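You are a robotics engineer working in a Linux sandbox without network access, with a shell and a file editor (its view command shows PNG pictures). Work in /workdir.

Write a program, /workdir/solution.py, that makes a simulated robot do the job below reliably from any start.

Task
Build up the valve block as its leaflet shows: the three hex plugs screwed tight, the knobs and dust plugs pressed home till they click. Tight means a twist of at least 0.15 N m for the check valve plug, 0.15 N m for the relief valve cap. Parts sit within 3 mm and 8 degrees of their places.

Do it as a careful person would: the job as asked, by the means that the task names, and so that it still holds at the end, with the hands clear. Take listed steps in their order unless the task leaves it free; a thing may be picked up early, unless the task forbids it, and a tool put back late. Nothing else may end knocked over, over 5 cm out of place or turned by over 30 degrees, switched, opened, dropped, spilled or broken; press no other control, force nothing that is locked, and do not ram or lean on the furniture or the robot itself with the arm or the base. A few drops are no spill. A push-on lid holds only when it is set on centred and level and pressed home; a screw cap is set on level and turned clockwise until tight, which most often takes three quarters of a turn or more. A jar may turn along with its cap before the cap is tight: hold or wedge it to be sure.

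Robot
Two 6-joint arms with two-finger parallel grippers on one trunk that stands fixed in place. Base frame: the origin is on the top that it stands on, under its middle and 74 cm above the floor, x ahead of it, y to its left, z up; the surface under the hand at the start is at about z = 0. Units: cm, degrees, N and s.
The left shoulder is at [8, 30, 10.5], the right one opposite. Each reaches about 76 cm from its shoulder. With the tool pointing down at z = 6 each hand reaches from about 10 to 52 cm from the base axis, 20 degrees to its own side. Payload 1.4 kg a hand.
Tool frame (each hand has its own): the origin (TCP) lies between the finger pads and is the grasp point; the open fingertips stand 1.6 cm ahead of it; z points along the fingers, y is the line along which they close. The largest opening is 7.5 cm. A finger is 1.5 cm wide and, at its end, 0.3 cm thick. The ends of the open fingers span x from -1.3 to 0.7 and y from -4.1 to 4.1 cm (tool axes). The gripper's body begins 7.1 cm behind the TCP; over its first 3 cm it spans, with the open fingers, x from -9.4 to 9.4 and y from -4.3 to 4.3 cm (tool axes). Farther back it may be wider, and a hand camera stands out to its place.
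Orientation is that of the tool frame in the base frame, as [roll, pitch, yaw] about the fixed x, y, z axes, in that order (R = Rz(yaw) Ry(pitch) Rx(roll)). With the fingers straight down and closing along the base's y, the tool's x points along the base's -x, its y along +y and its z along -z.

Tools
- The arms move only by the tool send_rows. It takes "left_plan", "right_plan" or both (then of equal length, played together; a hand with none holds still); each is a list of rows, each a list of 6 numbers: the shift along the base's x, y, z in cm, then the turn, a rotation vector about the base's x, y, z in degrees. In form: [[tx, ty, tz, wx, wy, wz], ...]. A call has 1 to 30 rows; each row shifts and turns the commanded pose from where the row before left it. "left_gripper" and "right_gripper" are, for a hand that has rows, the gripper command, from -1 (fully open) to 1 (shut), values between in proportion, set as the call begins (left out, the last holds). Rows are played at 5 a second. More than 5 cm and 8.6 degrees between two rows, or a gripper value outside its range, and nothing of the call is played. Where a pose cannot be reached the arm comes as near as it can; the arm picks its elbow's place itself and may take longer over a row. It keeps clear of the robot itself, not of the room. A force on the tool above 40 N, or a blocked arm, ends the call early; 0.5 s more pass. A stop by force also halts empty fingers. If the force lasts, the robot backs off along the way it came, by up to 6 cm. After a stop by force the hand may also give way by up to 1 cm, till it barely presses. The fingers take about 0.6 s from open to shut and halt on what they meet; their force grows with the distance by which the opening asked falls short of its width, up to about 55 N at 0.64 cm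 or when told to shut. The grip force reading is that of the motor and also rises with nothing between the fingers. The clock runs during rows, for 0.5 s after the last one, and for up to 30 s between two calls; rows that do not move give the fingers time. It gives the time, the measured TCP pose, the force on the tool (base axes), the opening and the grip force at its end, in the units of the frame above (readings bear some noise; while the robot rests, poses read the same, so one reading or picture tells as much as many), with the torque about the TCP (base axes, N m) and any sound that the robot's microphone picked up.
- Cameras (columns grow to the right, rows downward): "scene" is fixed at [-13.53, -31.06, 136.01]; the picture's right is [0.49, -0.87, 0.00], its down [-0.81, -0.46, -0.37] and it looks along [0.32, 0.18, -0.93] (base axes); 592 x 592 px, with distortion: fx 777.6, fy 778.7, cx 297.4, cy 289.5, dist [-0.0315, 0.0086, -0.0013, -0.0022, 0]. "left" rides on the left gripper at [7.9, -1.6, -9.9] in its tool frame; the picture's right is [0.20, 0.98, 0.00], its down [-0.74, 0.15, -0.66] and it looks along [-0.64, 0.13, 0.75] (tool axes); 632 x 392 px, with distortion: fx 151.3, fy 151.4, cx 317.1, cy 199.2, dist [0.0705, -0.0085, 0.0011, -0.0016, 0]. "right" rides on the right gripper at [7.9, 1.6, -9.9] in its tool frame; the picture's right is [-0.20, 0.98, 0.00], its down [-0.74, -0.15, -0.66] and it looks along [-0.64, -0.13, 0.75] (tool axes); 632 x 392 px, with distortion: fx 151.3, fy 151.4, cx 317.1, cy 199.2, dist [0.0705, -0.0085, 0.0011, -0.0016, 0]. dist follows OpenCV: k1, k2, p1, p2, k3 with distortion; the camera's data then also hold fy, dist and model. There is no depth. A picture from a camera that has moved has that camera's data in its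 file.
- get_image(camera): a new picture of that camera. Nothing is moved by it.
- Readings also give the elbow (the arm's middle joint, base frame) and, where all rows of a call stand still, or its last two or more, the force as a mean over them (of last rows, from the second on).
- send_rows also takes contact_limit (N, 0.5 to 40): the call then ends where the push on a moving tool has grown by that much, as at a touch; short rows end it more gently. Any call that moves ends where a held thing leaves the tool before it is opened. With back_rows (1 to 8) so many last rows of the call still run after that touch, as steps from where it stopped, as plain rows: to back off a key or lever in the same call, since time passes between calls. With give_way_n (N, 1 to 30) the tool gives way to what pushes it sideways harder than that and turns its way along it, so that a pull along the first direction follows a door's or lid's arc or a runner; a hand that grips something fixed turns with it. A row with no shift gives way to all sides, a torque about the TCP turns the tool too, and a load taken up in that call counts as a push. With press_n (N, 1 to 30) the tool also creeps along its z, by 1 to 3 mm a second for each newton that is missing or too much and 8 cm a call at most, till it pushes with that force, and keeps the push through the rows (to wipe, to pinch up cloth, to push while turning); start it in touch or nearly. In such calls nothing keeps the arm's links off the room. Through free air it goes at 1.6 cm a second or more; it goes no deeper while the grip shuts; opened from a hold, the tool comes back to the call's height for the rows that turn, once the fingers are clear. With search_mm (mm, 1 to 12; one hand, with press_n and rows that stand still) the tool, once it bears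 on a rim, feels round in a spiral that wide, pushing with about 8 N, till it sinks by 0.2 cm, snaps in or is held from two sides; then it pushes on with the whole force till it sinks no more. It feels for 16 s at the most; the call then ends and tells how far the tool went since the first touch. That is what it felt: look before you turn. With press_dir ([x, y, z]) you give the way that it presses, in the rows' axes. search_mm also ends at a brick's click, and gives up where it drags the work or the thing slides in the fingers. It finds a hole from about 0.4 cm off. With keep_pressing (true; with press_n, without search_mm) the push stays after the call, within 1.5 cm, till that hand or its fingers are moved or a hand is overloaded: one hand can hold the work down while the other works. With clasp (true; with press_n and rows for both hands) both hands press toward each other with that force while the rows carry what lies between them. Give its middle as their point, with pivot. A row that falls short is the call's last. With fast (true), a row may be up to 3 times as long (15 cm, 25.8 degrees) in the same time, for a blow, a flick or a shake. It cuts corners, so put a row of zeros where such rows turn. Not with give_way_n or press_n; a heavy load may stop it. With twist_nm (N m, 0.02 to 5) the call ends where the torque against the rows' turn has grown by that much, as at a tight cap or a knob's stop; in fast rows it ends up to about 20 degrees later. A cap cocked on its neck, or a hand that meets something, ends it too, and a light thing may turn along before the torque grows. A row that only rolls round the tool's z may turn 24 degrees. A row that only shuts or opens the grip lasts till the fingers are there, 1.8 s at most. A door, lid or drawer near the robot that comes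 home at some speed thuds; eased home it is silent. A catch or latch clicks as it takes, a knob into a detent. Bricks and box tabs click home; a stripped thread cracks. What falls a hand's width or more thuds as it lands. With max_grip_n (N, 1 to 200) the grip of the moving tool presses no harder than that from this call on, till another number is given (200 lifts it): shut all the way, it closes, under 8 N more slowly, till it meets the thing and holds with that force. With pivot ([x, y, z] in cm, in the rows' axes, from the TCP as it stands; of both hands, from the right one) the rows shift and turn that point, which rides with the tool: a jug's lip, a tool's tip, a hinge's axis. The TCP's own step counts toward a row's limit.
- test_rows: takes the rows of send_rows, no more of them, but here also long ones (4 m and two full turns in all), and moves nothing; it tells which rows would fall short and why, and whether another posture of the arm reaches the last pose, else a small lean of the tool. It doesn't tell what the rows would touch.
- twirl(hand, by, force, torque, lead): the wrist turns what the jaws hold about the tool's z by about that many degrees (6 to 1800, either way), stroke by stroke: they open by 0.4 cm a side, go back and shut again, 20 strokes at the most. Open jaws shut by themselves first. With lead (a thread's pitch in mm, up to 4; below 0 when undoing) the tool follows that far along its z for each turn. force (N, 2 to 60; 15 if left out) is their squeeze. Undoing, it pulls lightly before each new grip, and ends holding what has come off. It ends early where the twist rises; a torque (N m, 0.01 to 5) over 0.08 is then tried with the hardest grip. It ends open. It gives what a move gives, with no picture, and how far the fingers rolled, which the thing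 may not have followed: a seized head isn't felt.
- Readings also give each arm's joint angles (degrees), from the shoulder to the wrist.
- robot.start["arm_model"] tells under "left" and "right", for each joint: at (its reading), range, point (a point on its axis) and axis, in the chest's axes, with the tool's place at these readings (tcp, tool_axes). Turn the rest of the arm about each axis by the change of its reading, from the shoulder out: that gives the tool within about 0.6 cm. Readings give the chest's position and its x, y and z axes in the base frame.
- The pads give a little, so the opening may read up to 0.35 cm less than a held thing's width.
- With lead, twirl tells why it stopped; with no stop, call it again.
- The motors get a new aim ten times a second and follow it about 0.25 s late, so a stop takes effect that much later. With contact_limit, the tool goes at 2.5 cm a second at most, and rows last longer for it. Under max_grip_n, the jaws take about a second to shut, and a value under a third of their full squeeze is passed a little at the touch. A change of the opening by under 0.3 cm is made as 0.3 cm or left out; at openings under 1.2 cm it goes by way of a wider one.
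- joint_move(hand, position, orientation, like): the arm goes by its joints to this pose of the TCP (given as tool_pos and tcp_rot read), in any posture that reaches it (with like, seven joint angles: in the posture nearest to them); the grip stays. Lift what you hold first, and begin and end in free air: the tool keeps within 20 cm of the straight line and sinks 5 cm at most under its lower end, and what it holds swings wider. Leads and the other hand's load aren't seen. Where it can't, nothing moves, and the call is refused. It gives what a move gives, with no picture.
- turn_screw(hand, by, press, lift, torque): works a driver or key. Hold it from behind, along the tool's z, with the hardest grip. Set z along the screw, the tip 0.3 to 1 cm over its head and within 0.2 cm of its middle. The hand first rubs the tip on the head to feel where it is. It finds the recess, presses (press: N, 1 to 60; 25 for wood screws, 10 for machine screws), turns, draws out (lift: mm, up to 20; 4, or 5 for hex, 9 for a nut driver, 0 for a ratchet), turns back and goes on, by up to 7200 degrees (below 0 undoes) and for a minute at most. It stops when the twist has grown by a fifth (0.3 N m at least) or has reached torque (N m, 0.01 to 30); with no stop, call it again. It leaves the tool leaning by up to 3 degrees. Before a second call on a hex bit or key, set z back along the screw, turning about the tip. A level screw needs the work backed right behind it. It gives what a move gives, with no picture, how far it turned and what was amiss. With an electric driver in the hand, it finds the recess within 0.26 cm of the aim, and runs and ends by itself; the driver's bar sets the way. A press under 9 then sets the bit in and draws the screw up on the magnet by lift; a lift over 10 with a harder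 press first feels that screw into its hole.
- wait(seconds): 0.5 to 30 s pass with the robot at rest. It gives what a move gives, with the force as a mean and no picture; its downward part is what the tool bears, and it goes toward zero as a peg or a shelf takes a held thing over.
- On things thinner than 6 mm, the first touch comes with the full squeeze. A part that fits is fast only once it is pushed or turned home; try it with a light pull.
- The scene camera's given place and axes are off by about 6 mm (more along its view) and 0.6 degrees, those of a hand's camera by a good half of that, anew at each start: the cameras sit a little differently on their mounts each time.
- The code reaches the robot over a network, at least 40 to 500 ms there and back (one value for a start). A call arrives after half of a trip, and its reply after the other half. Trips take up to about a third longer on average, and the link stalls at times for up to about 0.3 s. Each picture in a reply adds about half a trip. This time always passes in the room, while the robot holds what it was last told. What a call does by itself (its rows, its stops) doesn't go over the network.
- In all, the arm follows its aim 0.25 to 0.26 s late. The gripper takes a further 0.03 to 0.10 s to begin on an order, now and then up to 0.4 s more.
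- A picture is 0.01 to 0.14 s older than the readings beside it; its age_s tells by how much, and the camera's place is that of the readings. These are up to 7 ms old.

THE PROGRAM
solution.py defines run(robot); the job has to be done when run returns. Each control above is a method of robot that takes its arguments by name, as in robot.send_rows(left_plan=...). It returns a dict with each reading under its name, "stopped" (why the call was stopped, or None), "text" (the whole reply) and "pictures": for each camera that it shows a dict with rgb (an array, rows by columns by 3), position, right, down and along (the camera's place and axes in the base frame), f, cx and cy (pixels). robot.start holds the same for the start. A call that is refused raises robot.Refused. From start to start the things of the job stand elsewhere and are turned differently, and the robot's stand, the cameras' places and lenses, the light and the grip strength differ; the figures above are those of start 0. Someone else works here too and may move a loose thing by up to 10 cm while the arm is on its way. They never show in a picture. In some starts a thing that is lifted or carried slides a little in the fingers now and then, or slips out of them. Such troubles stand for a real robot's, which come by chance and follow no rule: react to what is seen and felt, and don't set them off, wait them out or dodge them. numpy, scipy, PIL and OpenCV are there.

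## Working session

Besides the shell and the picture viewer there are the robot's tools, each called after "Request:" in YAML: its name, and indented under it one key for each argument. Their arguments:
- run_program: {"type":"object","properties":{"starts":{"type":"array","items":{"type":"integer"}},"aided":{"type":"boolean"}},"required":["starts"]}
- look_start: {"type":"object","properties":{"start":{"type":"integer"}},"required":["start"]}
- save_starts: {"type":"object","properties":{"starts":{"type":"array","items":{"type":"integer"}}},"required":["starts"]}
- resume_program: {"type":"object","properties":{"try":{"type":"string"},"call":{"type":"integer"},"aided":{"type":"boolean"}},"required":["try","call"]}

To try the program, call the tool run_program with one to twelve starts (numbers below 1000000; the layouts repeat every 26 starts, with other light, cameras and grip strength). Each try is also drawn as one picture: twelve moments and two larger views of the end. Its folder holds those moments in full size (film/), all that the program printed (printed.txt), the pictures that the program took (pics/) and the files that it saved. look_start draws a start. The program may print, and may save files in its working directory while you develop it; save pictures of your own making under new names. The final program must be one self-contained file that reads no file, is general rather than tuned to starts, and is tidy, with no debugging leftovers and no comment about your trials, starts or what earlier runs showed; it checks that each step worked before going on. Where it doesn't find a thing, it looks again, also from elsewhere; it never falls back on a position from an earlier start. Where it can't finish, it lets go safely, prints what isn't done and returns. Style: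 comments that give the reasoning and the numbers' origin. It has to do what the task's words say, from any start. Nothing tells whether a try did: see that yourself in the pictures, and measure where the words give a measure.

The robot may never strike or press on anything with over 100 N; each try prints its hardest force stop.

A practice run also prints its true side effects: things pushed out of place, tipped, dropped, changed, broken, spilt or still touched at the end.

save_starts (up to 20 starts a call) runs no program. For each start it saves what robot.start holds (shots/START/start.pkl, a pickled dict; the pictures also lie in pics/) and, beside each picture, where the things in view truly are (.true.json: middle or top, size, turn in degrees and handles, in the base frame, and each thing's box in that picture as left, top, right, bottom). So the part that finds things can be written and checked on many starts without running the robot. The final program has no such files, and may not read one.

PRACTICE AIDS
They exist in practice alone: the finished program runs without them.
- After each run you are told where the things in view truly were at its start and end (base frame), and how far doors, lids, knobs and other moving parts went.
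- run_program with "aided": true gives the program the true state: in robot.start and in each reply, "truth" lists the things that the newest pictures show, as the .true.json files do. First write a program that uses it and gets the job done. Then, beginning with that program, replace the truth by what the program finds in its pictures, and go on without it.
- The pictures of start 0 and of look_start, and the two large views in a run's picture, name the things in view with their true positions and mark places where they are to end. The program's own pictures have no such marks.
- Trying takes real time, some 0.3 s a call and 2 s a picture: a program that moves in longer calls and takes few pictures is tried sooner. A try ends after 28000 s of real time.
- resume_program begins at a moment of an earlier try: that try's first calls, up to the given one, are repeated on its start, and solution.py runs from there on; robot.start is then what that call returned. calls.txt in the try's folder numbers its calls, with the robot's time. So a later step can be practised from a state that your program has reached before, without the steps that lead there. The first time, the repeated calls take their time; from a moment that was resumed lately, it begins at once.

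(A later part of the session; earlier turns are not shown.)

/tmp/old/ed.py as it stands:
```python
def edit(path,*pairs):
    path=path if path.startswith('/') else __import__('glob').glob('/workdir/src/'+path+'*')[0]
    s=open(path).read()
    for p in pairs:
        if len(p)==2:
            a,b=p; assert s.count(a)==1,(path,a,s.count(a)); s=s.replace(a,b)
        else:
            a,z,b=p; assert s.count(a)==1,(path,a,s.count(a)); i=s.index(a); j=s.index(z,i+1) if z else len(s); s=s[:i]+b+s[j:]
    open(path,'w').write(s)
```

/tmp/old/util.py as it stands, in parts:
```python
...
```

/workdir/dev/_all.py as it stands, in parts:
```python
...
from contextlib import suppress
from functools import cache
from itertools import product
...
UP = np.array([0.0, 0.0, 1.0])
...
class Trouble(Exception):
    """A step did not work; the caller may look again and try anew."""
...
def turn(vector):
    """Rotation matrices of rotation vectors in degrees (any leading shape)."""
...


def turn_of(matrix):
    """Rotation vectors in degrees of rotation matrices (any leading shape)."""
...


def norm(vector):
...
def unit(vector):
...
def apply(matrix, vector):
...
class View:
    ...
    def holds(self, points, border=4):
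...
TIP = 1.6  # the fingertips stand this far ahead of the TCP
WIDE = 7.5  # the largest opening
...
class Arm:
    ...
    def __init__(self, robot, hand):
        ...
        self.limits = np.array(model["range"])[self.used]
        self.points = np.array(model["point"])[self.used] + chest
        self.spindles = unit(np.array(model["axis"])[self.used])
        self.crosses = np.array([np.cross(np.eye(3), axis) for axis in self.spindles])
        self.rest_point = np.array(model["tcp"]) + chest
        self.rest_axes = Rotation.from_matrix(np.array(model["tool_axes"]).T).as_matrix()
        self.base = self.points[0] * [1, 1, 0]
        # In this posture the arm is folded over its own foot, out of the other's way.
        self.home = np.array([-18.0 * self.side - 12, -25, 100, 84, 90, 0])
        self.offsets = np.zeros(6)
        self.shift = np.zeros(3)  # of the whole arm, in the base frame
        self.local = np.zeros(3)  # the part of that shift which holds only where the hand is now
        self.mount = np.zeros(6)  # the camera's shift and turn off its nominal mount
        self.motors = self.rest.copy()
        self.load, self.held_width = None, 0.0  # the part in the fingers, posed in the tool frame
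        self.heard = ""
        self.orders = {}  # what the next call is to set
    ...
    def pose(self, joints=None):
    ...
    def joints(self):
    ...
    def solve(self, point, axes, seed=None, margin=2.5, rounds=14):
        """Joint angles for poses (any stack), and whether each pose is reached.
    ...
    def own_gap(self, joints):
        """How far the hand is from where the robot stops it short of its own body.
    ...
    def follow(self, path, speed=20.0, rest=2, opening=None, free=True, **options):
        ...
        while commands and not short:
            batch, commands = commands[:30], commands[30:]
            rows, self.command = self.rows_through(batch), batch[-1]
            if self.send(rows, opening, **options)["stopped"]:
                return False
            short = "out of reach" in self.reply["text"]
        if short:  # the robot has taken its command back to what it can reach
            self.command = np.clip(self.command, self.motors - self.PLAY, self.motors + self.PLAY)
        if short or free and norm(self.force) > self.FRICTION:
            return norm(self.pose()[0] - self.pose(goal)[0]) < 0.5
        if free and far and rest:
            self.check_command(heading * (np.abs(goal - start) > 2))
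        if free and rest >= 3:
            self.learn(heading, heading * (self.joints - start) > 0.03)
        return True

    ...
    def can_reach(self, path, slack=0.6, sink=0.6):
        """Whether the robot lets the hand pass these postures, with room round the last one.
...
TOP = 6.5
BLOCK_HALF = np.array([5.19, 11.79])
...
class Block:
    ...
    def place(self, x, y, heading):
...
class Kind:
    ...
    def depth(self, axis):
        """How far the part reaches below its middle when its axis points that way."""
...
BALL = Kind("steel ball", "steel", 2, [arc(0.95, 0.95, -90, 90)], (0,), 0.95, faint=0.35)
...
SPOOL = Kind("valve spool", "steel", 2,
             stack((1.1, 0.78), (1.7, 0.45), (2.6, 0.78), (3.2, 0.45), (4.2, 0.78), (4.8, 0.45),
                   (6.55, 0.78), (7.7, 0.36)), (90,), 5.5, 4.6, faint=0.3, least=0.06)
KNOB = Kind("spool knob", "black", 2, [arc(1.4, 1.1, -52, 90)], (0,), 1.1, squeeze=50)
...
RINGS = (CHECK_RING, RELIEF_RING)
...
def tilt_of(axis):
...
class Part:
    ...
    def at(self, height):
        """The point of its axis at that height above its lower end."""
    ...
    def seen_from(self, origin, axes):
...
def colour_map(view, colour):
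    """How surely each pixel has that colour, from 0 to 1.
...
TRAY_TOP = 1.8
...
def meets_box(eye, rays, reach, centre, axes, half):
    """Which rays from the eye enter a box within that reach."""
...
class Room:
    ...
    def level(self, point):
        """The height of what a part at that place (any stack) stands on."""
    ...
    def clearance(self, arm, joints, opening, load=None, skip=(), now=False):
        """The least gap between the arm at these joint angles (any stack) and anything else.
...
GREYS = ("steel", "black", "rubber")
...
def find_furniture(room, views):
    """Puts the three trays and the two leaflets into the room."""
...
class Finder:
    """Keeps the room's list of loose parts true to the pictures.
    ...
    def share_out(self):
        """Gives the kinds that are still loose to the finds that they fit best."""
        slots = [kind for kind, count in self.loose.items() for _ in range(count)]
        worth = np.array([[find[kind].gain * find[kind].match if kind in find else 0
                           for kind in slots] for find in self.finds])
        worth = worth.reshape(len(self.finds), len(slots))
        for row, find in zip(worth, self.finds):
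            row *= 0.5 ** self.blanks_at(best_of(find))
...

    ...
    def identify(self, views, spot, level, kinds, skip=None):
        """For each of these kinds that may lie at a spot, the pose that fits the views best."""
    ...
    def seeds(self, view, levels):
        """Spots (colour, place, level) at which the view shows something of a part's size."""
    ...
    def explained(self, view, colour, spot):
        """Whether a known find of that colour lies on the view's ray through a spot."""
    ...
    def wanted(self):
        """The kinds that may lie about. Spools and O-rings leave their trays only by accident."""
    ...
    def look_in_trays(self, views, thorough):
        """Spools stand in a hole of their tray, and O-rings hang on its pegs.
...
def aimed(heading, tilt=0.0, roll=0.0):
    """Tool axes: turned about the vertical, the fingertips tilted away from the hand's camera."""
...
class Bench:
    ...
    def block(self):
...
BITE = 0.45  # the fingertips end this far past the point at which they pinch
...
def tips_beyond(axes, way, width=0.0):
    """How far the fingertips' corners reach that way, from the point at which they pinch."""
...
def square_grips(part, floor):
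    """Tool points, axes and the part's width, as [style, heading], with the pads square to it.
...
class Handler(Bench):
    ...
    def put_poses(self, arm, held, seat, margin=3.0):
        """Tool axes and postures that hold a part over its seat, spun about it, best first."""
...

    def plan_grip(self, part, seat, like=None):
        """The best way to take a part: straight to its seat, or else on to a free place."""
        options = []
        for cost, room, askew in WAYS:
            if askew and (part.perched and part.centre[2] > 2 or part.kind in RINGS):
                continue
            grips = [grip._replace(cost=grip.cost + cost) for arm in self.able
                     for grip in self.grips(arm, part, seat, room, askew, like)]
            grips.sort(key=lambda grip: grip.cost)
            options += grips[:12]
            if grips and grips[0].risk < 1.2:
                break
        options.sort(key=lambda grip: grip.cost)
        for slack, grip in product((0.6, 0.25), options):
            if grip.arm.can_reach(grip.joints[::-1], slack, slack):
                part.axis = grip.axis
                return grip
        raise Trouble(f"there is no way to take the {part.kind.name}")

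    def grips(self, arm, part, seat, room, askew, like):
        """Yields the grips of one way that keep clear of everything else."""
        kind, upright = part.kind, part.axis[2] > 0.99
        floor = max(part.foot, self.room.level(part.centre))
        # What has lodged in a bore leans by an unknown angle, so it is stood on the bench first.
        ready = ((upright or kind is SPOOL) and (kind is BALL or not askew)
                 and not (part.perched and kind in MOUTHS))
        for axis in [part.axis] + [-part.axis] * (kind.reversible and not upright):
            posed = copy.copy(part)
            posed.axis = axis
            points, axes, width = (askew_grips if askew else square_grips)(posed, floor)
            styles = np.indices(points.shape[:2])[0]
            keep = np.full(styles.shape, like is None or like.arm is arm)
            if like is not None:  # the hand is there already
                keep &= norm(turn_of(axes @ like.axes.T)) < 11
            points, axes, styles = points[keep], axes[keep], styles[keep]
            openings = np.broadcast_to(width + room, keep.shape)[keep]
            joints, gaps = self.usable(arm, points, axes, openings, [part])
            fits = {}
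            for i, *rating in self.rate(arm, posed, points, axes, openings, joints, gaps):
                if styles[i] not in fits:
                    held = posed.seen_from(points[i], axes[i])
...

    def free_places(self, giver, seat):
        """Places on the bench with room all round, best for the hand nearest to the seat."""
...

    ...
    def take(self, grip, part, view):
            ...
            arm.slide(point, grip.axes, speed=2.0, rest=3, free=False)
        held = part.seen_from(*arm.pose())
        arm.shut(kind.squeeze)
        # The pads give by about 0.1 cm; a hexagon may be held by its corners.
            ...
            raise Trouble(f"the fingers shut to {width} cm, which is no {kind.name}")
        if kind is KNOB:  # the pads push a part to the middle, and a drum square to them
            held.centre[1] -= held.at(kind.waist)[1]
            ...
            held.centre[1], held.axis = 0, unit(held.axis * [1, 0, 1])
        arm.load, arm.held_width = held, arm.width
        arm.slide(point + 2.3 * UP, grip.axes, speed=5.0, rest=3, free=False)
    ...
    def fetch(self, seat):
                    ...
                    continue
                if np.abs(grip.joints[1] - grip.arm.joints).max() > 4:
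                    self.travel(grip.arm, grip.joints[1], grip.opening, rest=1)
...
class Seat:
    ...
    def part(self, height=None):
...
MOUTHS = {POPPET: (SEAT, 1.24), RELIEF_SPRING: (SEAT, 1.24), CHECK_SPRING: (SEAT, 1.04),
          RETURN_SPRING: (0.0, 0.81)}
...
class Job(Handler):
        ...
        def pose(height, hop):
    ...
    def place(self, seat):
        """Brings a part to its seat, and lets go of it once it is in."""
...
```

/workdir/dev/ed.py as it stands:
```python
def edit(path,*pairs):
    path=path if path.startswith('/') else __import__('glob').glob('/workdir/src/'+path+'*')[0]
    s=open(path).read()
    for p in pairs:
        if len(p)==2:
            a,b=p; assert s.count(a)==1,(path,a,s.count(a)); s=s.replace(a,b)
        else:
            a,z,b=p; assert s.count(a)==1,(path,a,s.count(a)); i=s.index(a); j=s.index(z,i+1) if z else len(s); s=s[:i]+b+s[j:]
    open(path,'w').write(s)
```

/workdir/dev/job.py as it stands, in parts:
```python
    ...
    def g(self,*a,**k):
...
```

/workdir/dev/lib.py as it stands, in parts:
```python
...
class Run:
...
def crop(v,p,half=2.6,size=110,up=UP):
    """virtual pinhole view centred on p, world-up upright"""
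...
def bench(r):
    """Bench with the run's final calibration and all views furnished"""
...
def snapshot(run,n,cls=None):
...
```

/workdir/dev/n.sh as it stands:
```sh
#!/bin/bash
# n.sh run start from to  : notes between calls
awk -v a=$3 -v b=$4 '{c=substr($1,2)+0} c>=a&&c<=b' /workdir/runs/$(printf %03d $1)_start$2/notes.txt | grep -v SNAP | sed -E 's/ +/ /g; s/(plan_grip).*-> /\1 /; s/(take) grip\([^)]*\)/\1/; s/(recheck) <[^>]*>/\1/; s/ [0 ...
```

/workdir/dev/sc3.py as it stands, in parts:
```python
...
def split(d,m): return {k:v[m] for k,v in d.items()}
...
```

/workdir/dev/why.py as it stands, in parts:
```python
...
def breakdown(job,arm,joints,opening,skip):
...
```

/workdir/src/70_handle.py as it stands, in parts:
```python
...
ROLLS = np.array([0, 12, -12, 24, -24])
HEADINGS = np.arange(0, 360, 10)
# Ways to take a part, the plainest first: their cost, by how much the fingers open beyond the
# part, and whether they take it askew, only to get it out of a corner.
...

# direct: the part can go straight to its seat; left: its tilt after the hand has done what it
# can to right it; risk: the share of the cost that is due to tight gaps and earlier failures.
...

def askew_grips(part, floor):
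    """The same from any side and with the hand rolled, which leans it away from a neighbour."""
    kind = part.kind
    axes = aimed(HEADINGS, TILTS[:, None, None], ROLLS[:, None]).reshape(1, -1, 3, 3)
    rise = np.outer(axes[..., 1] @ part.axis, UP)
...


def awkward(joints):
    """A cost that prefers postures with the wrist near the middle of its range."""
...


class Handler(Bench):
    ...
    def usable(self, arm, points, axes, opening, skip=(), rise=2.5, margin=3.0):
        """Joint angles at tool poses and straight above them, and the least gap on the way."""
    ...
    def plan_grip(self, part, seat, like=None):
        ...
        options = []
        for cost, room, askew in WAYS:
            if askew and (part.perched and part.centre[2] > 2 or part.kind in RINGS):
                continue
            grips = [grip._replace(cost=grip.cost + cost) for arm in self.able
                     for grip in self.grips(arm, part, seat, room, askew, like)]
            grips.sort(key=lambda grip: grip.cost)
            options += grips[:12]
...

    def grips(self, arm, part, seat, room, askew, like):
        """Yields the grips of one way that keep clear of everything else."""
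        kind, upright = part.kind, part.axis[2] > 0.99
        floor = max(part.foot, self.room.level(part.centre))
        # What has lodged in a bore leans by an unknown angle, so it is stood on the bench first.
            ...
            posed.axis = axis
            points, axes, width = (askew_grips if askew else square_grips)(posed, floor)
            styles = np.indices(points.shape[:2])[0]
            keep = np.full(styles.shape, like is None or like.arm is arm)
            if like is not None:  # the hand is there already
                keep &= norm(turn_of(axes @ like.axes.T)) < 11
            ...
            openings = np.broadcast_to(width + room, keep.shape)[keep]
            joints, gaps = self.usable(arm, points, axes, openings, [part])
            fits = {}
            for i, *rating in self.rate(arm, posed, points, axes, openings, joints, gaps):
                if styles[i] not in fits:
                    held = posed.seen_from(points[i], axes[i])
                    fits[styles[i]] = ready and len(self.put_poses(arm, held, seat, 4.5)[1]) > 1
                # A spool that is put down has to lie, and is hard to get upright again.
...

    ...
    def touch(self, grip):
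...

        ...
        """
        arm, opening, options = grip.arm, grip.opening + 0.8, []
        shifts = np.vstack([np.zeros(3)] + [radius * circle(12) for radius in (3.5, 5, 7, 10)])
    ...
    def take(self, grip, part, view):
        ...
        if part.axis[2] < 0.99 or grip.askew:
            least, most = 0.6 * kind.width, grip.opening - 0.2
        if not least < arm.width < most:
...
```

```bash
cd /workdir/dev; export OMP_NUM_THREADS=1; cat dead2.py; python - <<'E'
from ed import edit
edit('70',
("""# Ways to take a part, the plainest first""","""# direct: the part""","\n"),
("def askew_grips(part, floor):","def askew_grips(part, floor, rolls=ROLLS):"),
("ROLLS[:, None]).reshape","rolls[:, None]).reshape"),
("""def awkward(joints):""",'''def raking_grips(part, floor):
    """Wide open, with the part next to one finger, which rakes it to the middle as it shuts."""
    points, axes, width = askew_grips(part, floor, np.zeros(2))
    span = np.maximum(width, WIDE - 0.8)
    side = np.resize(np.repeat([-0.5, 0.5], len(HEADINGS)), len(width))
    return points + (side * (span - width))[:, None] * axes[..., 1], axes, span


# Ways to take a part, the plainest first, with their costs and by how much the fingers open
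# beyond the part. The last two only get it out of a corner.
WAYS = [(square_grips, 0.0, 1.3), (square_grips, 0.7, 0.7), (askew_grips, 2.0, 0.7),
        (raking_grips, 2.0, 0.75)]


def awkward(joints):'''),
("""        for cost, room, askew in WAYS:
            if askew and (part.perched and part.centre[2] > 2 or part.kind in RINGS):
                continue
            grips = [grip._replace(cost=grip.cost + cost) for arm in self.able
                     for grip in self.grips(arm, part, seat, room, askew, like)]
""","""        for way, cost, room in WAYS[:2 if part.perched and part.centre[2] > 2
                                    or part.kind in RINGS else None]:
            grips = [grip._replace(cost=grip.cost + cost) for arm in self.able
                     for grip in self.grips(arm, part, seat, way, room, like)]
"""),
("def grips(self, arm, part, seat, room, askew, like):","def grips(self, arm, part, seat, way, room, like):"),
("kind, upright = part.kind, part.axis[2] > 0.99\n","kind, upright, askew = part.kind, part.axis[2] > 0.99, way is not square_grips\n"),
("(askew_grips if askew else square_grips)(posed, floor)","way(posed, floor)"),
("""            keep = np.full(styles.shape, like is None or like.arm is arm)
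""","""            keep = np.full(styles.shape, like is None or like.arm is arm) & (width + room <= WIDE)
"""),
("""            joints, gaps = self.usable(arm, points, axes, openings, [part])
            fits = {}
""","""            joints, gaps = self.usable(arm, points, axes, openings, [part])
            for share in (0.67, 0.33) if way is raking_grips and any(gaps > 0) else ():
                gaps = np.minimum(gaps, self.room.clearance(arm, joints[:, 0], share * openings,
                                                            skip=[part]))
            fits = {}
"""),
("arm, opening, options = grip.arm, grip.opening + 0.8, []","arm, opening, options = grip.arm, min(grip.opening + 0.8, WIDE), []"),
("least, most = 0.6 * kind.width, grip.opening - 0.2","least, most = 0.6 * kind.width, min(grip.opening - 0.2, 2 * kind.radius + kind.length)"),
)
edit('55',("for kind in slots] for find in self.finds])\n        worth = worth.reshape(len(self.finds), len(slots))","for kind in slots] for find in self.finds], float)\n        worth = worth.reshape(len(self.finds), len(slots))"))
edit('20',("-25, 100, 84, 90, 0])","-25, 100, 80, 90, 0])"))
E
sed -n 1,16p ../src/70_handle.py
cat > t1.py <<'E'
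from why import *
import time
for run,n,name,xy in [('033_start183',950,'red dust plug',[13.4,31.3]),('033_start196',66,'relief poppet',[14.8,27.2]),('033_start196',218,'steel ball',[32.7,1.8]),('033_start187',160,'relief spring',[42.9,23.2]),('033_start190',1110,'blue dust plug',[50,18])]:
    ns=sorted(int(f.split('_')[-1][:-4]) for f in glob.glob(f'/workdir/runs/{run}/snap_*')); n=min(ns,key=lambda x:abs(x-n))
    job,t=snapshot(run,n); part=min([p for p in job.room.parts if p.kind.name==name],key=lambda p:norm(p.centre[:2]-xy)); print(name,part.centre)
    if norm(part.centre[:2]-xy)<1.5: part.centre[:2]=xy
    seat=next(s for s in job.seats if s.kind is part.kind); job.failures=[]
    for way,cost,room in WAYS:
        t=time.time(); G=sorted([g for a in job.able for g in job.grips(a,part,seat,way,room,None)],key=lambda g:g.cost)
        print('   ',way.__name__,len(G),round(time.time()-t,1),*[f'{g.arm.hand} risk {g.risk:.1f} cost {g.cost+cost:.1f} own {g.arm.own_gap(g.joints[0]):.1f} tilt {tilt_of(-g.axes[:,2]):.0f} q {g.joints[0].round()}' for g in G[:1]])
E
python t1.py
```

```text
from why import *
import glob,time,sys
rnd=np.random.default_rng(int(sys.argv[1])); tot=0
for run in sys.argv[2:]:
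    d=f'/workdir/runs/032_start{run}'
    n=min(int(f.split('_')[-1][:-4]) for f in glob.glob(d+'/snap_*')); job,_=snapshot(d.split('/')[-1],n); out=[]; room=job.room; P=list(room.parts); k=0
    job.put_poses=lambda *a:([],[1,1])
    while k<110:
        p=P[rnd.integers(len(P))]
        if p.perched and p.kind is not KNOB: continue
        c=p.centre[:2]+circle(360)[rnd.integers(360),:2]*rnd.uniform(3,10); ax=p.kind.resting_axes(); ax=UP if rnd.random()<.7 else ax[rnd.integers(len(ax))]
        q=Part(p.kind,np.r_[c,p.kind.depth(ax)],ax); room.parts=[x for x in P if x is not p]
        g=min([box_distance(q.centre,*b) for b in room.boxes()]+[rod_distance(q.centre,*r) for r in room.rods()])-q.kind.radius
        if g<0.3 or c[0]<6: continue
        k+=1; room.parts.append(q)
        try: job.plan_grip(q,job.seats[0])
        except Trouble:
            names=['tray']*2+['kit']*3+['leaf']*2+['block','foot','wall','corner']; D={n:box_distance(q.centre,*b) for n,b in zip(names[::-1],room.boxes()[::-1]) if box_distance(q.centre,*b)<5}
            D.update({('mast' if i<2 else 'base' if i<4 else 'part'):rod_distance(q.centre,*r) for i,r in enumerate(room.rods([q])) if rod_distance(q.centre,*r)<4})
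            print(run,q.kind.name,q.centre.round(1),'t%.0f'%tilt_of(ax),{a:round(float(b),1) for a,b in D.items()})
# ---------------------------------------------------------------------------------------------
# Taking parts, standing them up and handing them on
# ---------------------------------------------------------------------------------------------

BITE = 0.45  # the fingertips end this far past the point at which they pinch
GIVE = 0.05  # by this much a light touch reads too deep
TILTS = np.array([0, 12, -12, 24, -24, 34, -34, 43])  # beyond these the hand meets the bench
ROLLS = np.array([0, 12, -12, 24, -24])
HEADINGS = np.arange(0, 360, 10)

# direct: the part can go straight to its seat; left: its tilt after the hand has done what it
# can to right it; risk: the share of the cost that is due to tight gaps and earlier failures.
Grip = namedtuple("Grip", "arm point axes joints opening askew axis direct left risk cost")


def tips_beyond(axes, way, width=0.0):
red dust plug [13.3  31.41  1.15]
    square_grips 0 0.3
    square_grips 0 0.2
    askew_grips 2 1.4 left risk 3.4 cost 11.7 own 0.3 tilt 27 q [ -9.  -5. 143.  68.  93.  19.]
    raking_grips 0 0.8
relief poppet [15.09 27.04  0.9 ]
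    square_grips 2 0.3 left risk 3.4 cost 4.8 own 0.1 tilt 12 q [ -0. -20. 147.  64.  86.  20.]
    square_grips 2 0.3 left risk 3.4 cost 5.5 own 0.1 tilt 12 q [ -0. -20. 147.  64.  86.  20.]
    askew_grips 16 1.2 left risk 2.3 cost 10.1 own 1.0 tilt 17 q [ 18. -12. 145.  64.  95.  27.]
    raking_grips 5 0.7 left risk 1.6 cost 9.0 own 1.0 tilt 12 q [ 13. -16. 146.  61.  85.  22.]
steel ball [32.72  1.7   0.95]
    square_grips 0 0.3
    square_grips 0 0.3
    askew_grips 0 1.6
    raking_grips 0 1.5
relief spring [43.27 23.11  1.35]
    square_grips 0 0.2
    square_grips 0 0.2
    askew_grips 0 0.8
    raking_grips 0 0.3
blue dust plug [ 21.83 -24.21   1.16]
    square_grips 0 0.0
    square_grips 5 0.0 right risk 1.8 cost 24.9 own 1.6 tilt 12 q [ 18. -21. 144.  61. 101. 109.]
    askew_grips 62 1.7 right risk 1.8 cost 26.2 own 1.6 tilt 12 q [ 18. -21. 144.  61. 101. 109.]
    raking_grips 5 1.0 right risk 2.2 cost 28.5 own 0.7 tilt 0 q [  4. -28. 149.  59.  90.  84.]
```

```bash
cd /workdir/dev; export OMP_NUM_THREADS=1; python - <<'E'
from ed import edit
edit('70',
("ROLLS = np.array([0, 12, -12, 24, -24])\n",""),
("def askew_grips(part, floor, rolls=ROLLS):","def awkward(joints):",'''def askew_grips(part, floor, axes, aside):
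    """Tool points and openings for any axes, and whether the pads get far enough round the part.

    It may lie that far off to one side; then one finger rakes it to the middle.
    """
    kind, rise = part.kind, np.outer(axes[..., 1] @ part.axis, UP)
    near, far = kind.depth(rise), kind.depth(-rise)
    height = kind.waist if part.axis[2] > 0.99 else kind.length / 2
    pinch = part.at(height) + axes[..., 1] * (
        aside + (far - near) / 2 - (height - kind.length / 2) * rise[:, 2])[:, None]
    openings = near + far + 2 * np.abs(aside) + 0.7
    lift = np.maximum(floor + 0.15 + tips_beyond(axes, -UP, openings + 0.3) - pinch[:, 2], 0)
    sound = (lift < 0.45) & (openings <= WIDE) & (openings * np.abs(axes[:, 2, 1]) < 1.8)
    return pinch + np.outer(lift, UP) - (TIP - BITE) * axes[..., 2], openings, sound


def gripped(part, point, axes):
    """A part in the tool frame, once the pads have pushed it to the middle and square to them."""
    held, kind = part.seen_from(point, axes), part.kind
    if kind is KNOB:
        held.centre[1] -= held.at(kind.waist)[1]
    elif kind not in RINGS:
        held.centre[1], held.axis = 0, -UP if kind is BALL else unit(held.axis * [1, 0, 1])
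    return held


'''),
("    def plan_grip(self, part, seat, like=None):","    def free_places(",'''    def plan_grip(self, part, seat, like=None):
        """The best way to take a part: straight to its seat, or else on to a free place.

        With like, the hand is there already and keeps near that grip.
        """
        ways = [(0.0, partial(self.plain_grips, 1.3)), (0.7, partial(self.plain_grips, 0.7))]
        if part.kind not in RINGS and not (part.perched and part.centre[2] > 2):
            ways.append((2.0, self.cornered_grips))
        options = []
        for cost, way in ways:
            grips = [grip._replace(cost=grip.cost + cost)
                     for arm in ([like.arm] if like else self.able)
                     for grip in way(arm, part, seat, like)]
            for _ in range(min(len(grips), 12)):
                options.append(min(grips, key=lambda grip: grip.cost, default=options[-1:]))
            grips.sort(key=lambda grip: grip.cost)
            options += grips[:12]
            if grips and grips[0].risk < 1.2:
                break
        options.sort(key=lambda grip: grip.cost)
        for slack, grip in product((0.6, 0.25), options):
            if grip.arm.can_reach(grip.joints[::-1], slack, slack):
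                part.axis = grip.axis
                return grip
        raise Trouble(f"there is no way to take the {part.kind.name}")

    def destined(self, grip, part, seat, fits, style=0):
        """A grip with the note whether it leads straight to the seat; fits caches that by style."""
        if style not in fits:
            held = gripped(part, grip.point, grip.axes)
            fits[style] = len(self.put_poses(grip.arm, held, seat, 4.5)[1]) > 1
        # A spool that is put down has to lie, and is hard to get upright again.
        detour = 0 if fits[style] else 30 if part.kind is SPOOL else 4
        return grip._replace(direct=fits[style], cost=grip.cost + detour)

    def plain_grips(self, room, arm, part, seat, like):
        """Yields clear grips with the pads square to the part, and open by that much beyond it."""
        kind, upright = part.kind, part.axis[2] > 0.99
        # What has lodged in a bore leans by an unknown angle, so it is stood on the bench first.
        ready = (upright or kind is SPOOL) and not (part.perched and kind in MOUTHS)
        for axis in [part.axis] + [-part.axis] * (kind.reversible and not upright):
            posed = copy.copy(part)
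            posed.axis = axis
            points, axes, width = square_grips(posed, max(part.foot, self.room.level(part.centre)))
            styles = np.indices(points.shape[:2])[0]
            fits = {} if ready else dict.fromkeys(styles[:, 0], False)
            keep = norm(turn_of(axes @ like.axes.T)) < 11 if like else styles >= 0
            grips = self.rate(arm, posed, points[keep], axes[keep], np.full(keep.sum(), width + room))
            for i, grip in grips[0].items():
                yield self.destined(grip, posed, seat, fits, styles[keep][i])

    def cornered_grips(self, arm, part, seat, like):
        """Yields unlike grips for a part in a tight spot, only to get it out of there.

        The gaps are too narrow for a grid to hit, so the best of random grips are varied on.
        """
        random, found = self.room.random, []
        axes = aimed(*random.uniform([0, -38, -30], [360, 46, 30], (1500, 3)).T)
        if like:
            axes = turn(random.normal(0, 2, (200, 3))) @ like.axes
        aside = random.uniform(-2.5, 2.5, len(axes)) * random.integers(2, size=len(axes))
        floor = max(part.foot, self.room.level(part.centre))
        for spread in (1.5, 1) if like else (7, 5, 3, 2, 2):
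            points, openings, sound = askew_grips(part, floor, axes, aside)
            axes, aside = axes[sound], aside[sound]
            grips, gaps = self.rate(arm, part, points[sound], axes, openings[sound], True)
            costs = 100 - gaps
            for i, grip in grips.items():
                costs[i] = grip.cost + abs(aside[i]) / 2
                found.append(grip._replace(cost=costs[i]))
            if gaps.max(initial=-9) < -3:
                break
            best = costs.argsort()[:40].repeat(8)
            noise = random.normal(0, spread, (len(best), 4))
            axes, aside = turn(noise[:, :3]) @ axes[best], aside[best] + noise[:, 3] / 15
        fits = {} if part.kind is BALL else {0: False}
        while found:
            best = min(found, key=lambda grip: grip.cost)
            yield self.destined(best, part, seat, fits)
            found = [grip for grip in found if np.abs(grip.joints - best.joints).max() > 5]

    def rate(self, arm, part, points, axes, openings, askew=False):
        """The grips that keep clear of everything else, by their numbers, and all their gaps."""
        joints, gaps = self.usable(arm, points, axes, openings, [part])
        least = 0.01 if part.kind in RINGS else 0.1
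        for share in (0.67, 0.33) * askew:  # nothing else may lie between the fingers
            if (clear := gaps > least).any():
                gaps[clear] = np.minimum(gaps[clear], self.room.clearance(
                    arm, joints[clear, 0], share * openings[clear], skip=[part]))
        clear = np.flatnonzero(gaps > least)
        if not len(clear):
            return {}, gaps
        points, axes, joints, openings = points[clear], axes[clear], joints[clear], openings[clear]
        # Where the bench itself is the nearest thing, the gap to the others is what counts.
        higher = self.usable(arm, points + 0.6 * UP, axes, openings, [part])[1]
        risks = (2 * np.maximum(0.6 - gaps[clear], 0) + 1.5 * (1 - higher.clip(0, 1))
                 + np.maximum(1.5 - arm.own_gap(joints[:, 0]), 0))
        for failed in self.failures:
            risks += 2.0 * ((norm(points - failed.point) < 1.5)
                            & (norm(turn_of(axes @ failed.axes.T)) < 25))
        eyes = points + 2.5 * UP + axes @ arm.nominal_eye
        blind = meets_box(eyes, unit(part.centre - eyes), norm(part.centre - eyes),
                          self.block.origin * [1, 1, 0], self.block.axes,
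                          np.r_[BLOCK_HALF, TOP] + 0.6) & (part.foot < TOP - 1)
        left = tilt_of(apply(aimed(0, np.arange(-39, 46, 3)), (part.axis @ axes)[:, None])).min(1)
        costs = (risks + tilt_of(-axes[..., 2]) / 15 + awkward(joints[:, 0]) + 1.5 * blind
                 + norm(part.centre - arm.base) / 30 + (part.axis[2] < 0.99) * left / 4)
        return {i: Grip(arm, *row, part.axis, askew, False) for i, *row
                in zip(clear, points, axes, joints, openings, left, risks, costs)}, gaps

'''),
("""            for _ in range(min(len(grips), 12)):
                options.append(min(grips, key=lambda grip: grip.cost, default=options[-1:]))
""",""),
("""# direct: the part can go straight to its seat; left: its tilt after the hand has done what it
# can to right it; risk: the share of the cost that is due to tight gaps and earlier failures.
Grip = namedtuple("Grip", "arm point axes joints opening askew axis direct left risk cost")""",
"""# left: the part's tilt after the hand has done what it can to right it; risk: the share of the
# cost that is due to tight gaps and earlier failures; direct: it can go straight to its seat.
Grip = namedtuple("Grip", "arm point axes joints opening left risk cost axis askew direct")"""),
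("        held = part.seen_from(*arm.pose())\n        arm.shut","        held = gripped(part, *arm.pose())\n        arm.shut"),
("        if kind is KNOB:  # the pads push","        arm.load, arm.held_width = held",""),
("if np.abs(grip.joints[1] - grip.arm.joints).max() > 4:","if np.abs(grip.joints[1] - grip.arm.joints).max() > (1 if grip.askew else 4):"),
)
edit('10',("from functools import cache","from functools import cache, partial"))
edit('20',("""        if short or free and norm(self.force) > self.FRICTION:
            return norm(self.pose()[0] - self.pose(goal)[0]) < 0.5
""","""        if short or free and norm(self.force) > self.FRICTION:
            return norm(self.pose()[0] - self.pose(goal)[0]) < (0.9 if short and far else 0.5)
"""))
E
cat > t1.py <<'E'
from why import *
import time
for run,n,name,xy in [('033_start183',950,'red dust plug',[13.4,31.3]),('033_start196',66,'relief poppet',[14.8,27.2]),('033_start196',218,'steel ball',[32.7,1.8]),('033_start187',160,'relief spring',[42.9,23.2]),('033_start190',1110,'blue dust plug',[50,18]),('032_start160',938,'return spring',[18,-33]),('032_start161',623,'check valve plug',[14,33]),('032_start180',201,'relief poppet',[32,10]),('032_start170',301,'steel ball',[32,2])]:
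    ns=sorted(int(f.split('_')[-1][:-4]) for f in glob.glob(f'/workdir/runs/{run}/snap_*')); n=min(ns,key=lambda x:abs(x-n))
    job,t=snapshot(run,n); part=min([p for p in job.room.parts if p.kind.name==name],key=lambda p:norm(p.centre[:2]-xy)); print(name,part.centre)
    if norm(part.centre[:2]-xy)<.5: part.centre[:2]=xy
    seat=next(s for s in job.seats if s.kind is part.kind); job.failures=[]
    for way in [partial(job.plain_grips,.7),job.cornered_grips,job.cornered_grips]:
        t=time.time(); G=sorted([g for a in job.able for g in way(a,part,seat,None)],key=lambda g:g.cost)
        print('   ',len(G),round(time.time()-t,1),*[f'{g.arm.hand} risk {g.risk:.1f} cost {g.cost:.1f} own {g.arm.own_gap(g.joints[0]):.1f} tilt {tilt_of(-g.axes[:,2]):.0f} roll {np.degrees(np.arcsin(g.axes[2,1])):.0f} op {g.opening:.1f} d {g.direct} q {g.joints[0].round()}' for g in G[:1]])
E
python t1.py
```

```text
red dust plug [13.3  31.41  1.15]
    0 0.3
    22 2.5 left risk 1.8 cost 8.2 own 0.8 tilt 27 roll 18 op 3.1 d False q [  5.  -6. 144.  68.  99.  24.]
    22 2.5 left risk 1.9 cost 8.4 own 0.6 tilt 27 roll 18 op 3.3 d False q [  5.  -6. 143.  68.  99.  23.]
relief poppet [15.09 27.04  0.9 ]
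    2 0.3 left risk 3.4 cost 4.8 own 0.1 tilt 12 roll 0 op 3.0 d True q [ -0. -20. 147.  64.  86.  20.]
    70 3.5 left risk 1.0 cost 6.6 own 1.0 tilt 16 roll 5 op 3.1 d False q [  8. -13. 145.  63.  90.  22.]
    62 3.6 left risk 1.0 cost 6.5 own 0.9 tilt 14 roll 5 op 3.2 d False q [  9. -15. 146.  63.  90.  21.]
steel ball [32.72  1.7   0.95]
    0 0.4
    0 3.3
    0 3.2
relief spring [43.27 23.11  1.35]
    0 0.2
    0 1.7
    3 1.7 left risk 1.8 cost 10.2 own 17.4 tilt 35 roll 19 op 3.8 d False q [ 24.  14. 114.  35. 121.  25.]
blue dust plug [ 21.83 -24.21   1.16]
    5 0.0 right risk 1.8 cost 24.2 own 1.6 tilt 12 roll 0 op 3.1 d False q [ 18. -21. 144.  61. 101. 109.]
    135 5.5 right risk 1.3 cost 24.3 own 2.3 tilt 10 roll -6 op 3.1 d False q [ 13. -16. 141.  62.  97. 104.]
    136 5.5 right risk 1.3 cost 24.1 own 1.7 tilt 11 roll -3 op 3.6 d False q [ 16. -19. 143.  62.  99. 107.]
return spring [ 18.33 -33.52   1.1 ]
    4 0.4 right risk 3.8 cost 5.8 own -0.1 tilt 12 roll 0 op 2.1 d True q [-50. -21. 147.  60.  80.  59.]
    11 2.5 right risk 3.1 cost 9.5 own 0.5 tilt 18 roll 6 op 2.4 d False q [-56. -17. 149.  56.  74.  45.]
    9 2.3 right risk 3.0 cost 9.3 own 0.7 tilt 17 roll 7 op 2.4 d False q [-55. -18. 149.  56.  74.  43.]
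check valve plug [14.54 33.66  1.35]
    0 0.2
    49 2.2 left risk 0.3 cost 6.6 own 1.2 tilt 24 roll 12 op 4.7 d False q [-30.  -5. 141.  68.  94.  21.]
    54 2.2 left risk 0.4 cost 6.5 own 1.2 tilt 20 roll 16 op 4.3 d False q [-20. -13. 143.  67. 100.  26.]
relief poppet [32.7  10.8   1.04]
    0 0.0
    19 2.9 right risk 2.0 cost 19.8 own 15.6 tilt 24 roll -10 op 4.4 d False q [ 58.  37.  81.  38.  86. -36.]
    14 2.9 left risk 2.0 cost 18.2 own 13.6 tilt 22 roll 9 op 4.6 d False q [ 38.   1. 128.  31.  81. -49.]
steel ball [32.68  2.19  0.95]
    0 0.3
    16 3.6 left risk 1.8 cost 6.2 own 17.6 tilt 14 roll -14 op 3.4 d True q [38. 27. 97. 50. 78. 29.]
    20 3.6 left risk 1.9 cost 6.2 own 18.1 tilt 12 roll -12 op 3.4 d True q [39. 26. 97. 49. 80. 32.]
```

```bash
cd /workdir/dev; export OMP_NUM_THREADS=1; cat > t2.py <<'E'
from why import *
for run,n,name,xy in [('033_start196',218,'steel ball',[32.7,1.8]),('033_start187',160,'relief spring',[43.27,23.1])]:
    ns=sorted(int(f.split('_')[-1][:-4]) for f in glob.glob(f'/workdir/runs/{run}/snap_*')); n=min(ns,key=lambda x:abs(x-n))
    job,t=snapshot(run,n); part=min([p for p in job.room.parts if p.kind.name==name],key=lambda p:norm(p.centre[:2]-xy)); part.centre[:2]=xy
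    print(name,[(p.kind.name,p.centre.round(1)) for p in job.room.parts if 0<norm(p.centre-part.centre)<8],[t[0] for t in job.room.trays],job.room.leaflets[0][0])
    rnd=np.random.default_rng(0); n=8000
    for arm in job.able:
        A=aimed(*rnd.uniform([0,-38,-30],[360,46,30],(n,3)).T); aside=rnd.uniform(-2.5,2.5,n)*rnd.integers(2,size=n)
        P,op,snd=askew_grips(part,0,A,aside); P,op,A,aside=P[snd],op[snd],A[snd],aside[snd]
        lo,ok=arm.solve(P,A,margin=3); hi,ok2=arm.solve(P+2.5*UP,A,lo,3); ok&=ok2
        if not ok.any(): continue
        b=breakdown(job,arm,lo[ok],op[ok],[part]); b2=breakdown(job,arm,hi[ok],op[ok],[part])
        N=list(b); G=np.array([np.minimum(b[n],b2[n]) for n in N]); m=G.min(0)
        for i in m.argsort()[::-1][:4]:
            k=np.flatnonzero(ok)[i]; o=G[:,i].argsort()[:3]
            print('   ',arm.hand,'x',A[k][:,0].round(1),'z',A[k][:,2].round(2),'aside %.1f'%aside[k],lo[k].round(),[(N[j],round(float(G[j,i]),2)) for j in o])
E
python t2.py; W=200 ./n.sh 33 196 259 300 | grep -v "height\|look_at" | head -12
```

```text
steel ball [('relief valve cap', array([36.3,  0.1,  1.6])), ('return spring', array([39.6,  5.1,  1.1])), ('spool knob', array([31.6, -1. ,  1.3]))] [array([30.33, 27.44,  0.  ]), array([ 31.73, -24.98,   0.  ])] [56.86 -2.1  13.67]
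    left x [-1.  -0.2  0.2] z [-0.16 -0.07 -0.98] aside -1.8 [41. 40. 77. 67. 81. 49.] [('floor', 0.24), ('block', 0.48), ('part', 0.91)]
    left x [-1.   0.   0.2] z [-0.17 -0.05 -0.98] aside -1.7 [42. 42. 74. 70. 82. 41.] [('floor', 0.24), ('part', 0.51), ('block', 0.69)]
    left x [-0.9 -0.1  0.3] z [-0.29 -0.22 -0.93] aside -2.0 [36. 42. 76. 68. 70. 44.] [('floor', 0.19), ('block', 0.42), ('part', 0.69)]
    left x [-1.   0.   0.2] z [-0.23 -0.24 -0.94] aside -2.0 [38. 38. 81. 63. 71. 38.] [('floor', 0.18), ('block', 0.62), ('part', 1.05)]
    right x [-1.  -0.2  0. ] z [-0.01 -0.05 -1.  ] aside -1.5 [44. 47. 63. 72. 92. 30.] [('part', 0.02), ('block', 0.03), ('floor', 0.28)]
    right x [-1.   0.2 -0.1] z [ 0.05 -0.11 -0.99] aside 1.5 [47. 50. 58. 75. 97. 59.] [('block', -0.13), ('part', -0.1), ('floor', 0.16)]
    right x [-1.   0.1 -0.1] z [ 0.04 -0.08 -1.  ] aside -2.1 [44. 41. 73. 67. 95. 49.] [('block', -0.24), ('floor', 0.22), ('part', 0.98)]
    right x [-1.   0.3 -0. ] z [-0.01 -0.09 -1.  ] aside -0.0 [45. 47. 64. 74. 93. 60.] [('part', -0.24), ('block', -0.01), ('floor', 0.21)]
relief spring [('valve spool', array([39.6, 25.9,  4.4]))] [array([30.91, 25.92,  0.  ]), array([ 30.93, -26.26,   0.  ])] [58.08  8.06 13.67]
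    left x [-0.8  0.1 -0.5] z [ 0.51  0.44 -0.74] aside 0.0 [ 27.  14. 118.  29. 128.  24.] [('floor', 0.19), ('tray', 0.23), ('part', 0.82)]
    left x [-0.8  0.  -0.5] z [ 0.48  0.45 -0.75] aside 0.0 [ 27.  15. 115.  33. 128.  26.] [('floor', 0.19), ('tray', 0.31), ('leaf', 0.91)]
    left x [-0.9  0.  -0.5] z [ 0.47  0.45 -0.76] aside -0.0 [ 26.  16. 114.  34. 128.  27.] [('floor', 0.19), ('tray', 0.35), ('leaf', 0.76)]
    left x [-0.9  0.1 -0.4] z [ 0.43  0.37 -0.82] aside -0.1 [ 24.  16. 112.  36. 121.  18.] [('floor', 0.19), ('tray', 0.2), ('leaf', 0.52)]
    right x [-0.8 -0.1 -0.6] z [ 0.5   0.42 -0.76] aside -0.0 [ 55.  66.  34.  41. 100.  39.] [('tray', 0.17), ('floor', 0.2), ('part', 0.58)]
    right x [-0.8 -0.1 -0.6] z [ 0.49  0.53 -0.7 ] aside -0.0 [54. 57. 53. 24. 95. 33.] [('tray', 0.13), ('floor', 0.2), ('leaf', 1.06)]
    right x [-0.8  0.  -0.6] z [ 0.58  0.36 -0.73] aside 0.0 [ 57.  64.  39.  38. 107.  44.] [('part', 0.12), ('floor', 0.2), ('tray', 0.2)]
    right x [-0.8  0.1 -0.6] z [ 0.6   0.35 -0.72] aside 0.0 [ 57.  62.  42.  35. 108.  47.] [('part', 0.11), ('tray', 0.13), ('floor', 0.2)]
[259 p65] recheck pic65 -> <steel ball [32.94 2.06 0.95] t0 g1.1 m0.48> | truth-belief [-0.14 -0.16 0.05] tilt 73
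[269 p65] touch grip(left tilt 24 op 2.6 direct True askew True risk 2.4 left 24 q [36. 33. 89. 55. 66. 6.]) -> 0.0021317373349288155 | 
[271 p66] look <steel ball [32.94 2.06 0.95] t0 g0.0 m0.00> shift [0. 0. 0.] truth-belief [-0.14 -0.16 0.05] tilt 73
[278 p66] take <steel ball [32.94 2.06 0.95] t0 g1.1 m0.48> pic65 -> None | pic66 w 1.75 truth-belief(tool) [0.08 0.24 0.12] tilt 87
[281 p67] hover left [steel ball -6.6] -> | pic67 w 1.75 truth-belief(tool) [ 0.18 -0.07 0.15] tilt 69 local [ 0.01 -0.03 -0.27]
[289 p67] lower left [steel ball -6.6] -> None | 
[291 p67] fit [steel ball -6.6] -> None | pic67 truth [-0.07 0.04 0. ] tilt 61
[291 p67] FIT [relief spring +0.0] cpu 89
[293 p68] recheck pic68 -> <relief spring [46.43 32.91 1.35] t0 g4.7 m0.59> | truth-belief [0.17 0.09 0.05] tilt 0
[299 p68] touch grip(left tilt 0 op 3.5 direct True askew False risk 0.5 left 0 q [-4. 39. 74. 67. 90. -4.]) -> 0.38786838212297653 | 
```

```bash
cd /workdir/dev; export OMP_NUM_THREADS=1; cat > t3.py <<'E'
from lib import *
r=Run((33,196)); r.vd={n:d for n,d in r.vd.items() if n<=30}; b=bench(r); V=[v for v in b.views if v.opening>7 and v.eye[2]>14]; find_furniture(b.room,V); F=Finder(b.room)
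F.look_in_trays(V,True)
p=np.array([32.8,33.9,3.1]); ims=[]
for v in V:
    if v.holds(p) and norm(v.eye-p)<36:
        S=[(c,s.round(1),l) for c,s,l in F.seeds(v,(0,TRAY_TOP)) if norm(s-p)<3]
        print(v.number,norm(v.eye-p).round(),S,[F.explained(v,c,s) for c,s,l in S])
        ims.append(crop(v,p,5,200)); m=copy.copy(v); m.rgb=np.uint8(255*np.dstack([colour_map(v,'black')]*3)); ims.append(crop(m,p,5,200))
print({k.name:(q.centre.round(1),round(q.gain,1),round(q.match,2)) for k,q in F.identify(V,p,TRAY_TOP,[k for k in F.wanted() if k.colour in GREYS]).items()})
print([(q.kind.name,q.centre.round(1),round(q.match,2)) for q in b.room.parts])
cv2.imwrite('/workdir/v/a.png',np.hstack(ims)[:,:,::-1])
E
python t3.py
```

```text
1 20.0 [('black', array([32.6, 34. ,  2.9]), np.float64(1.8)), ('steel', array([32.7, 34.4,  2.9]), np.float64(1.8))] [False, False]
7 32.0 [('black', array([32.8, 34.2,  2.9]), np.float64(1.8)), ('steel', array([33. , 35.1,  2.9]), np.float64(1.8))] [False, False]
26 22.0 [('black', array([33. , 33.8,  2.9]), np.float64(1.8)), ('steel', array([33.4, 34.4,  2.9]), np.float64(1.8))] [False, False]
27 22.0 [('black', array([32.8, 33.7,  2.9]), np.float64(1.8)), ('steel', array([33. , 34.3,  2.9]), np.float64(1.8))] [False, False]
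29 21.0 [('black', array([32.8, 33.8,  2.9]), np.float64(1.8)), ('steel', array([33. , 34.1,  2.9]), np.float64(1.8))] [False, False]
30 29.0 [('black', array([33.2, 34.3,  2.9]), np.float64(1.8)), ('steel', array([34. , 34.9,  2.9]), np.float64(1.8)), ('steel', array([32.6, 34.7,  2.9]), np.float64(1.8))] [False, False, False]
{'spool knob': (array([32.8, 33.9,  3.1]), np.float64(3.9), np.float64(0.75))}
[('valve spool', array([38.9, 26.7,  4.4]), np.float64(0.33)), ('check valve o-ring', array([22.5, 34.4,  2.9]), np.float64(0.6)), ('valve spool', array([ 40.5, -24.9,   4.4]), np.float64(0.24)), ('check valve o-ring', array([ 23.2, -31.2,   2.9]), np.float64(0.68)), ('relief valve o-ring', array([ 34.8, -31.2,   2.9]), np.float64(0.64))]
```

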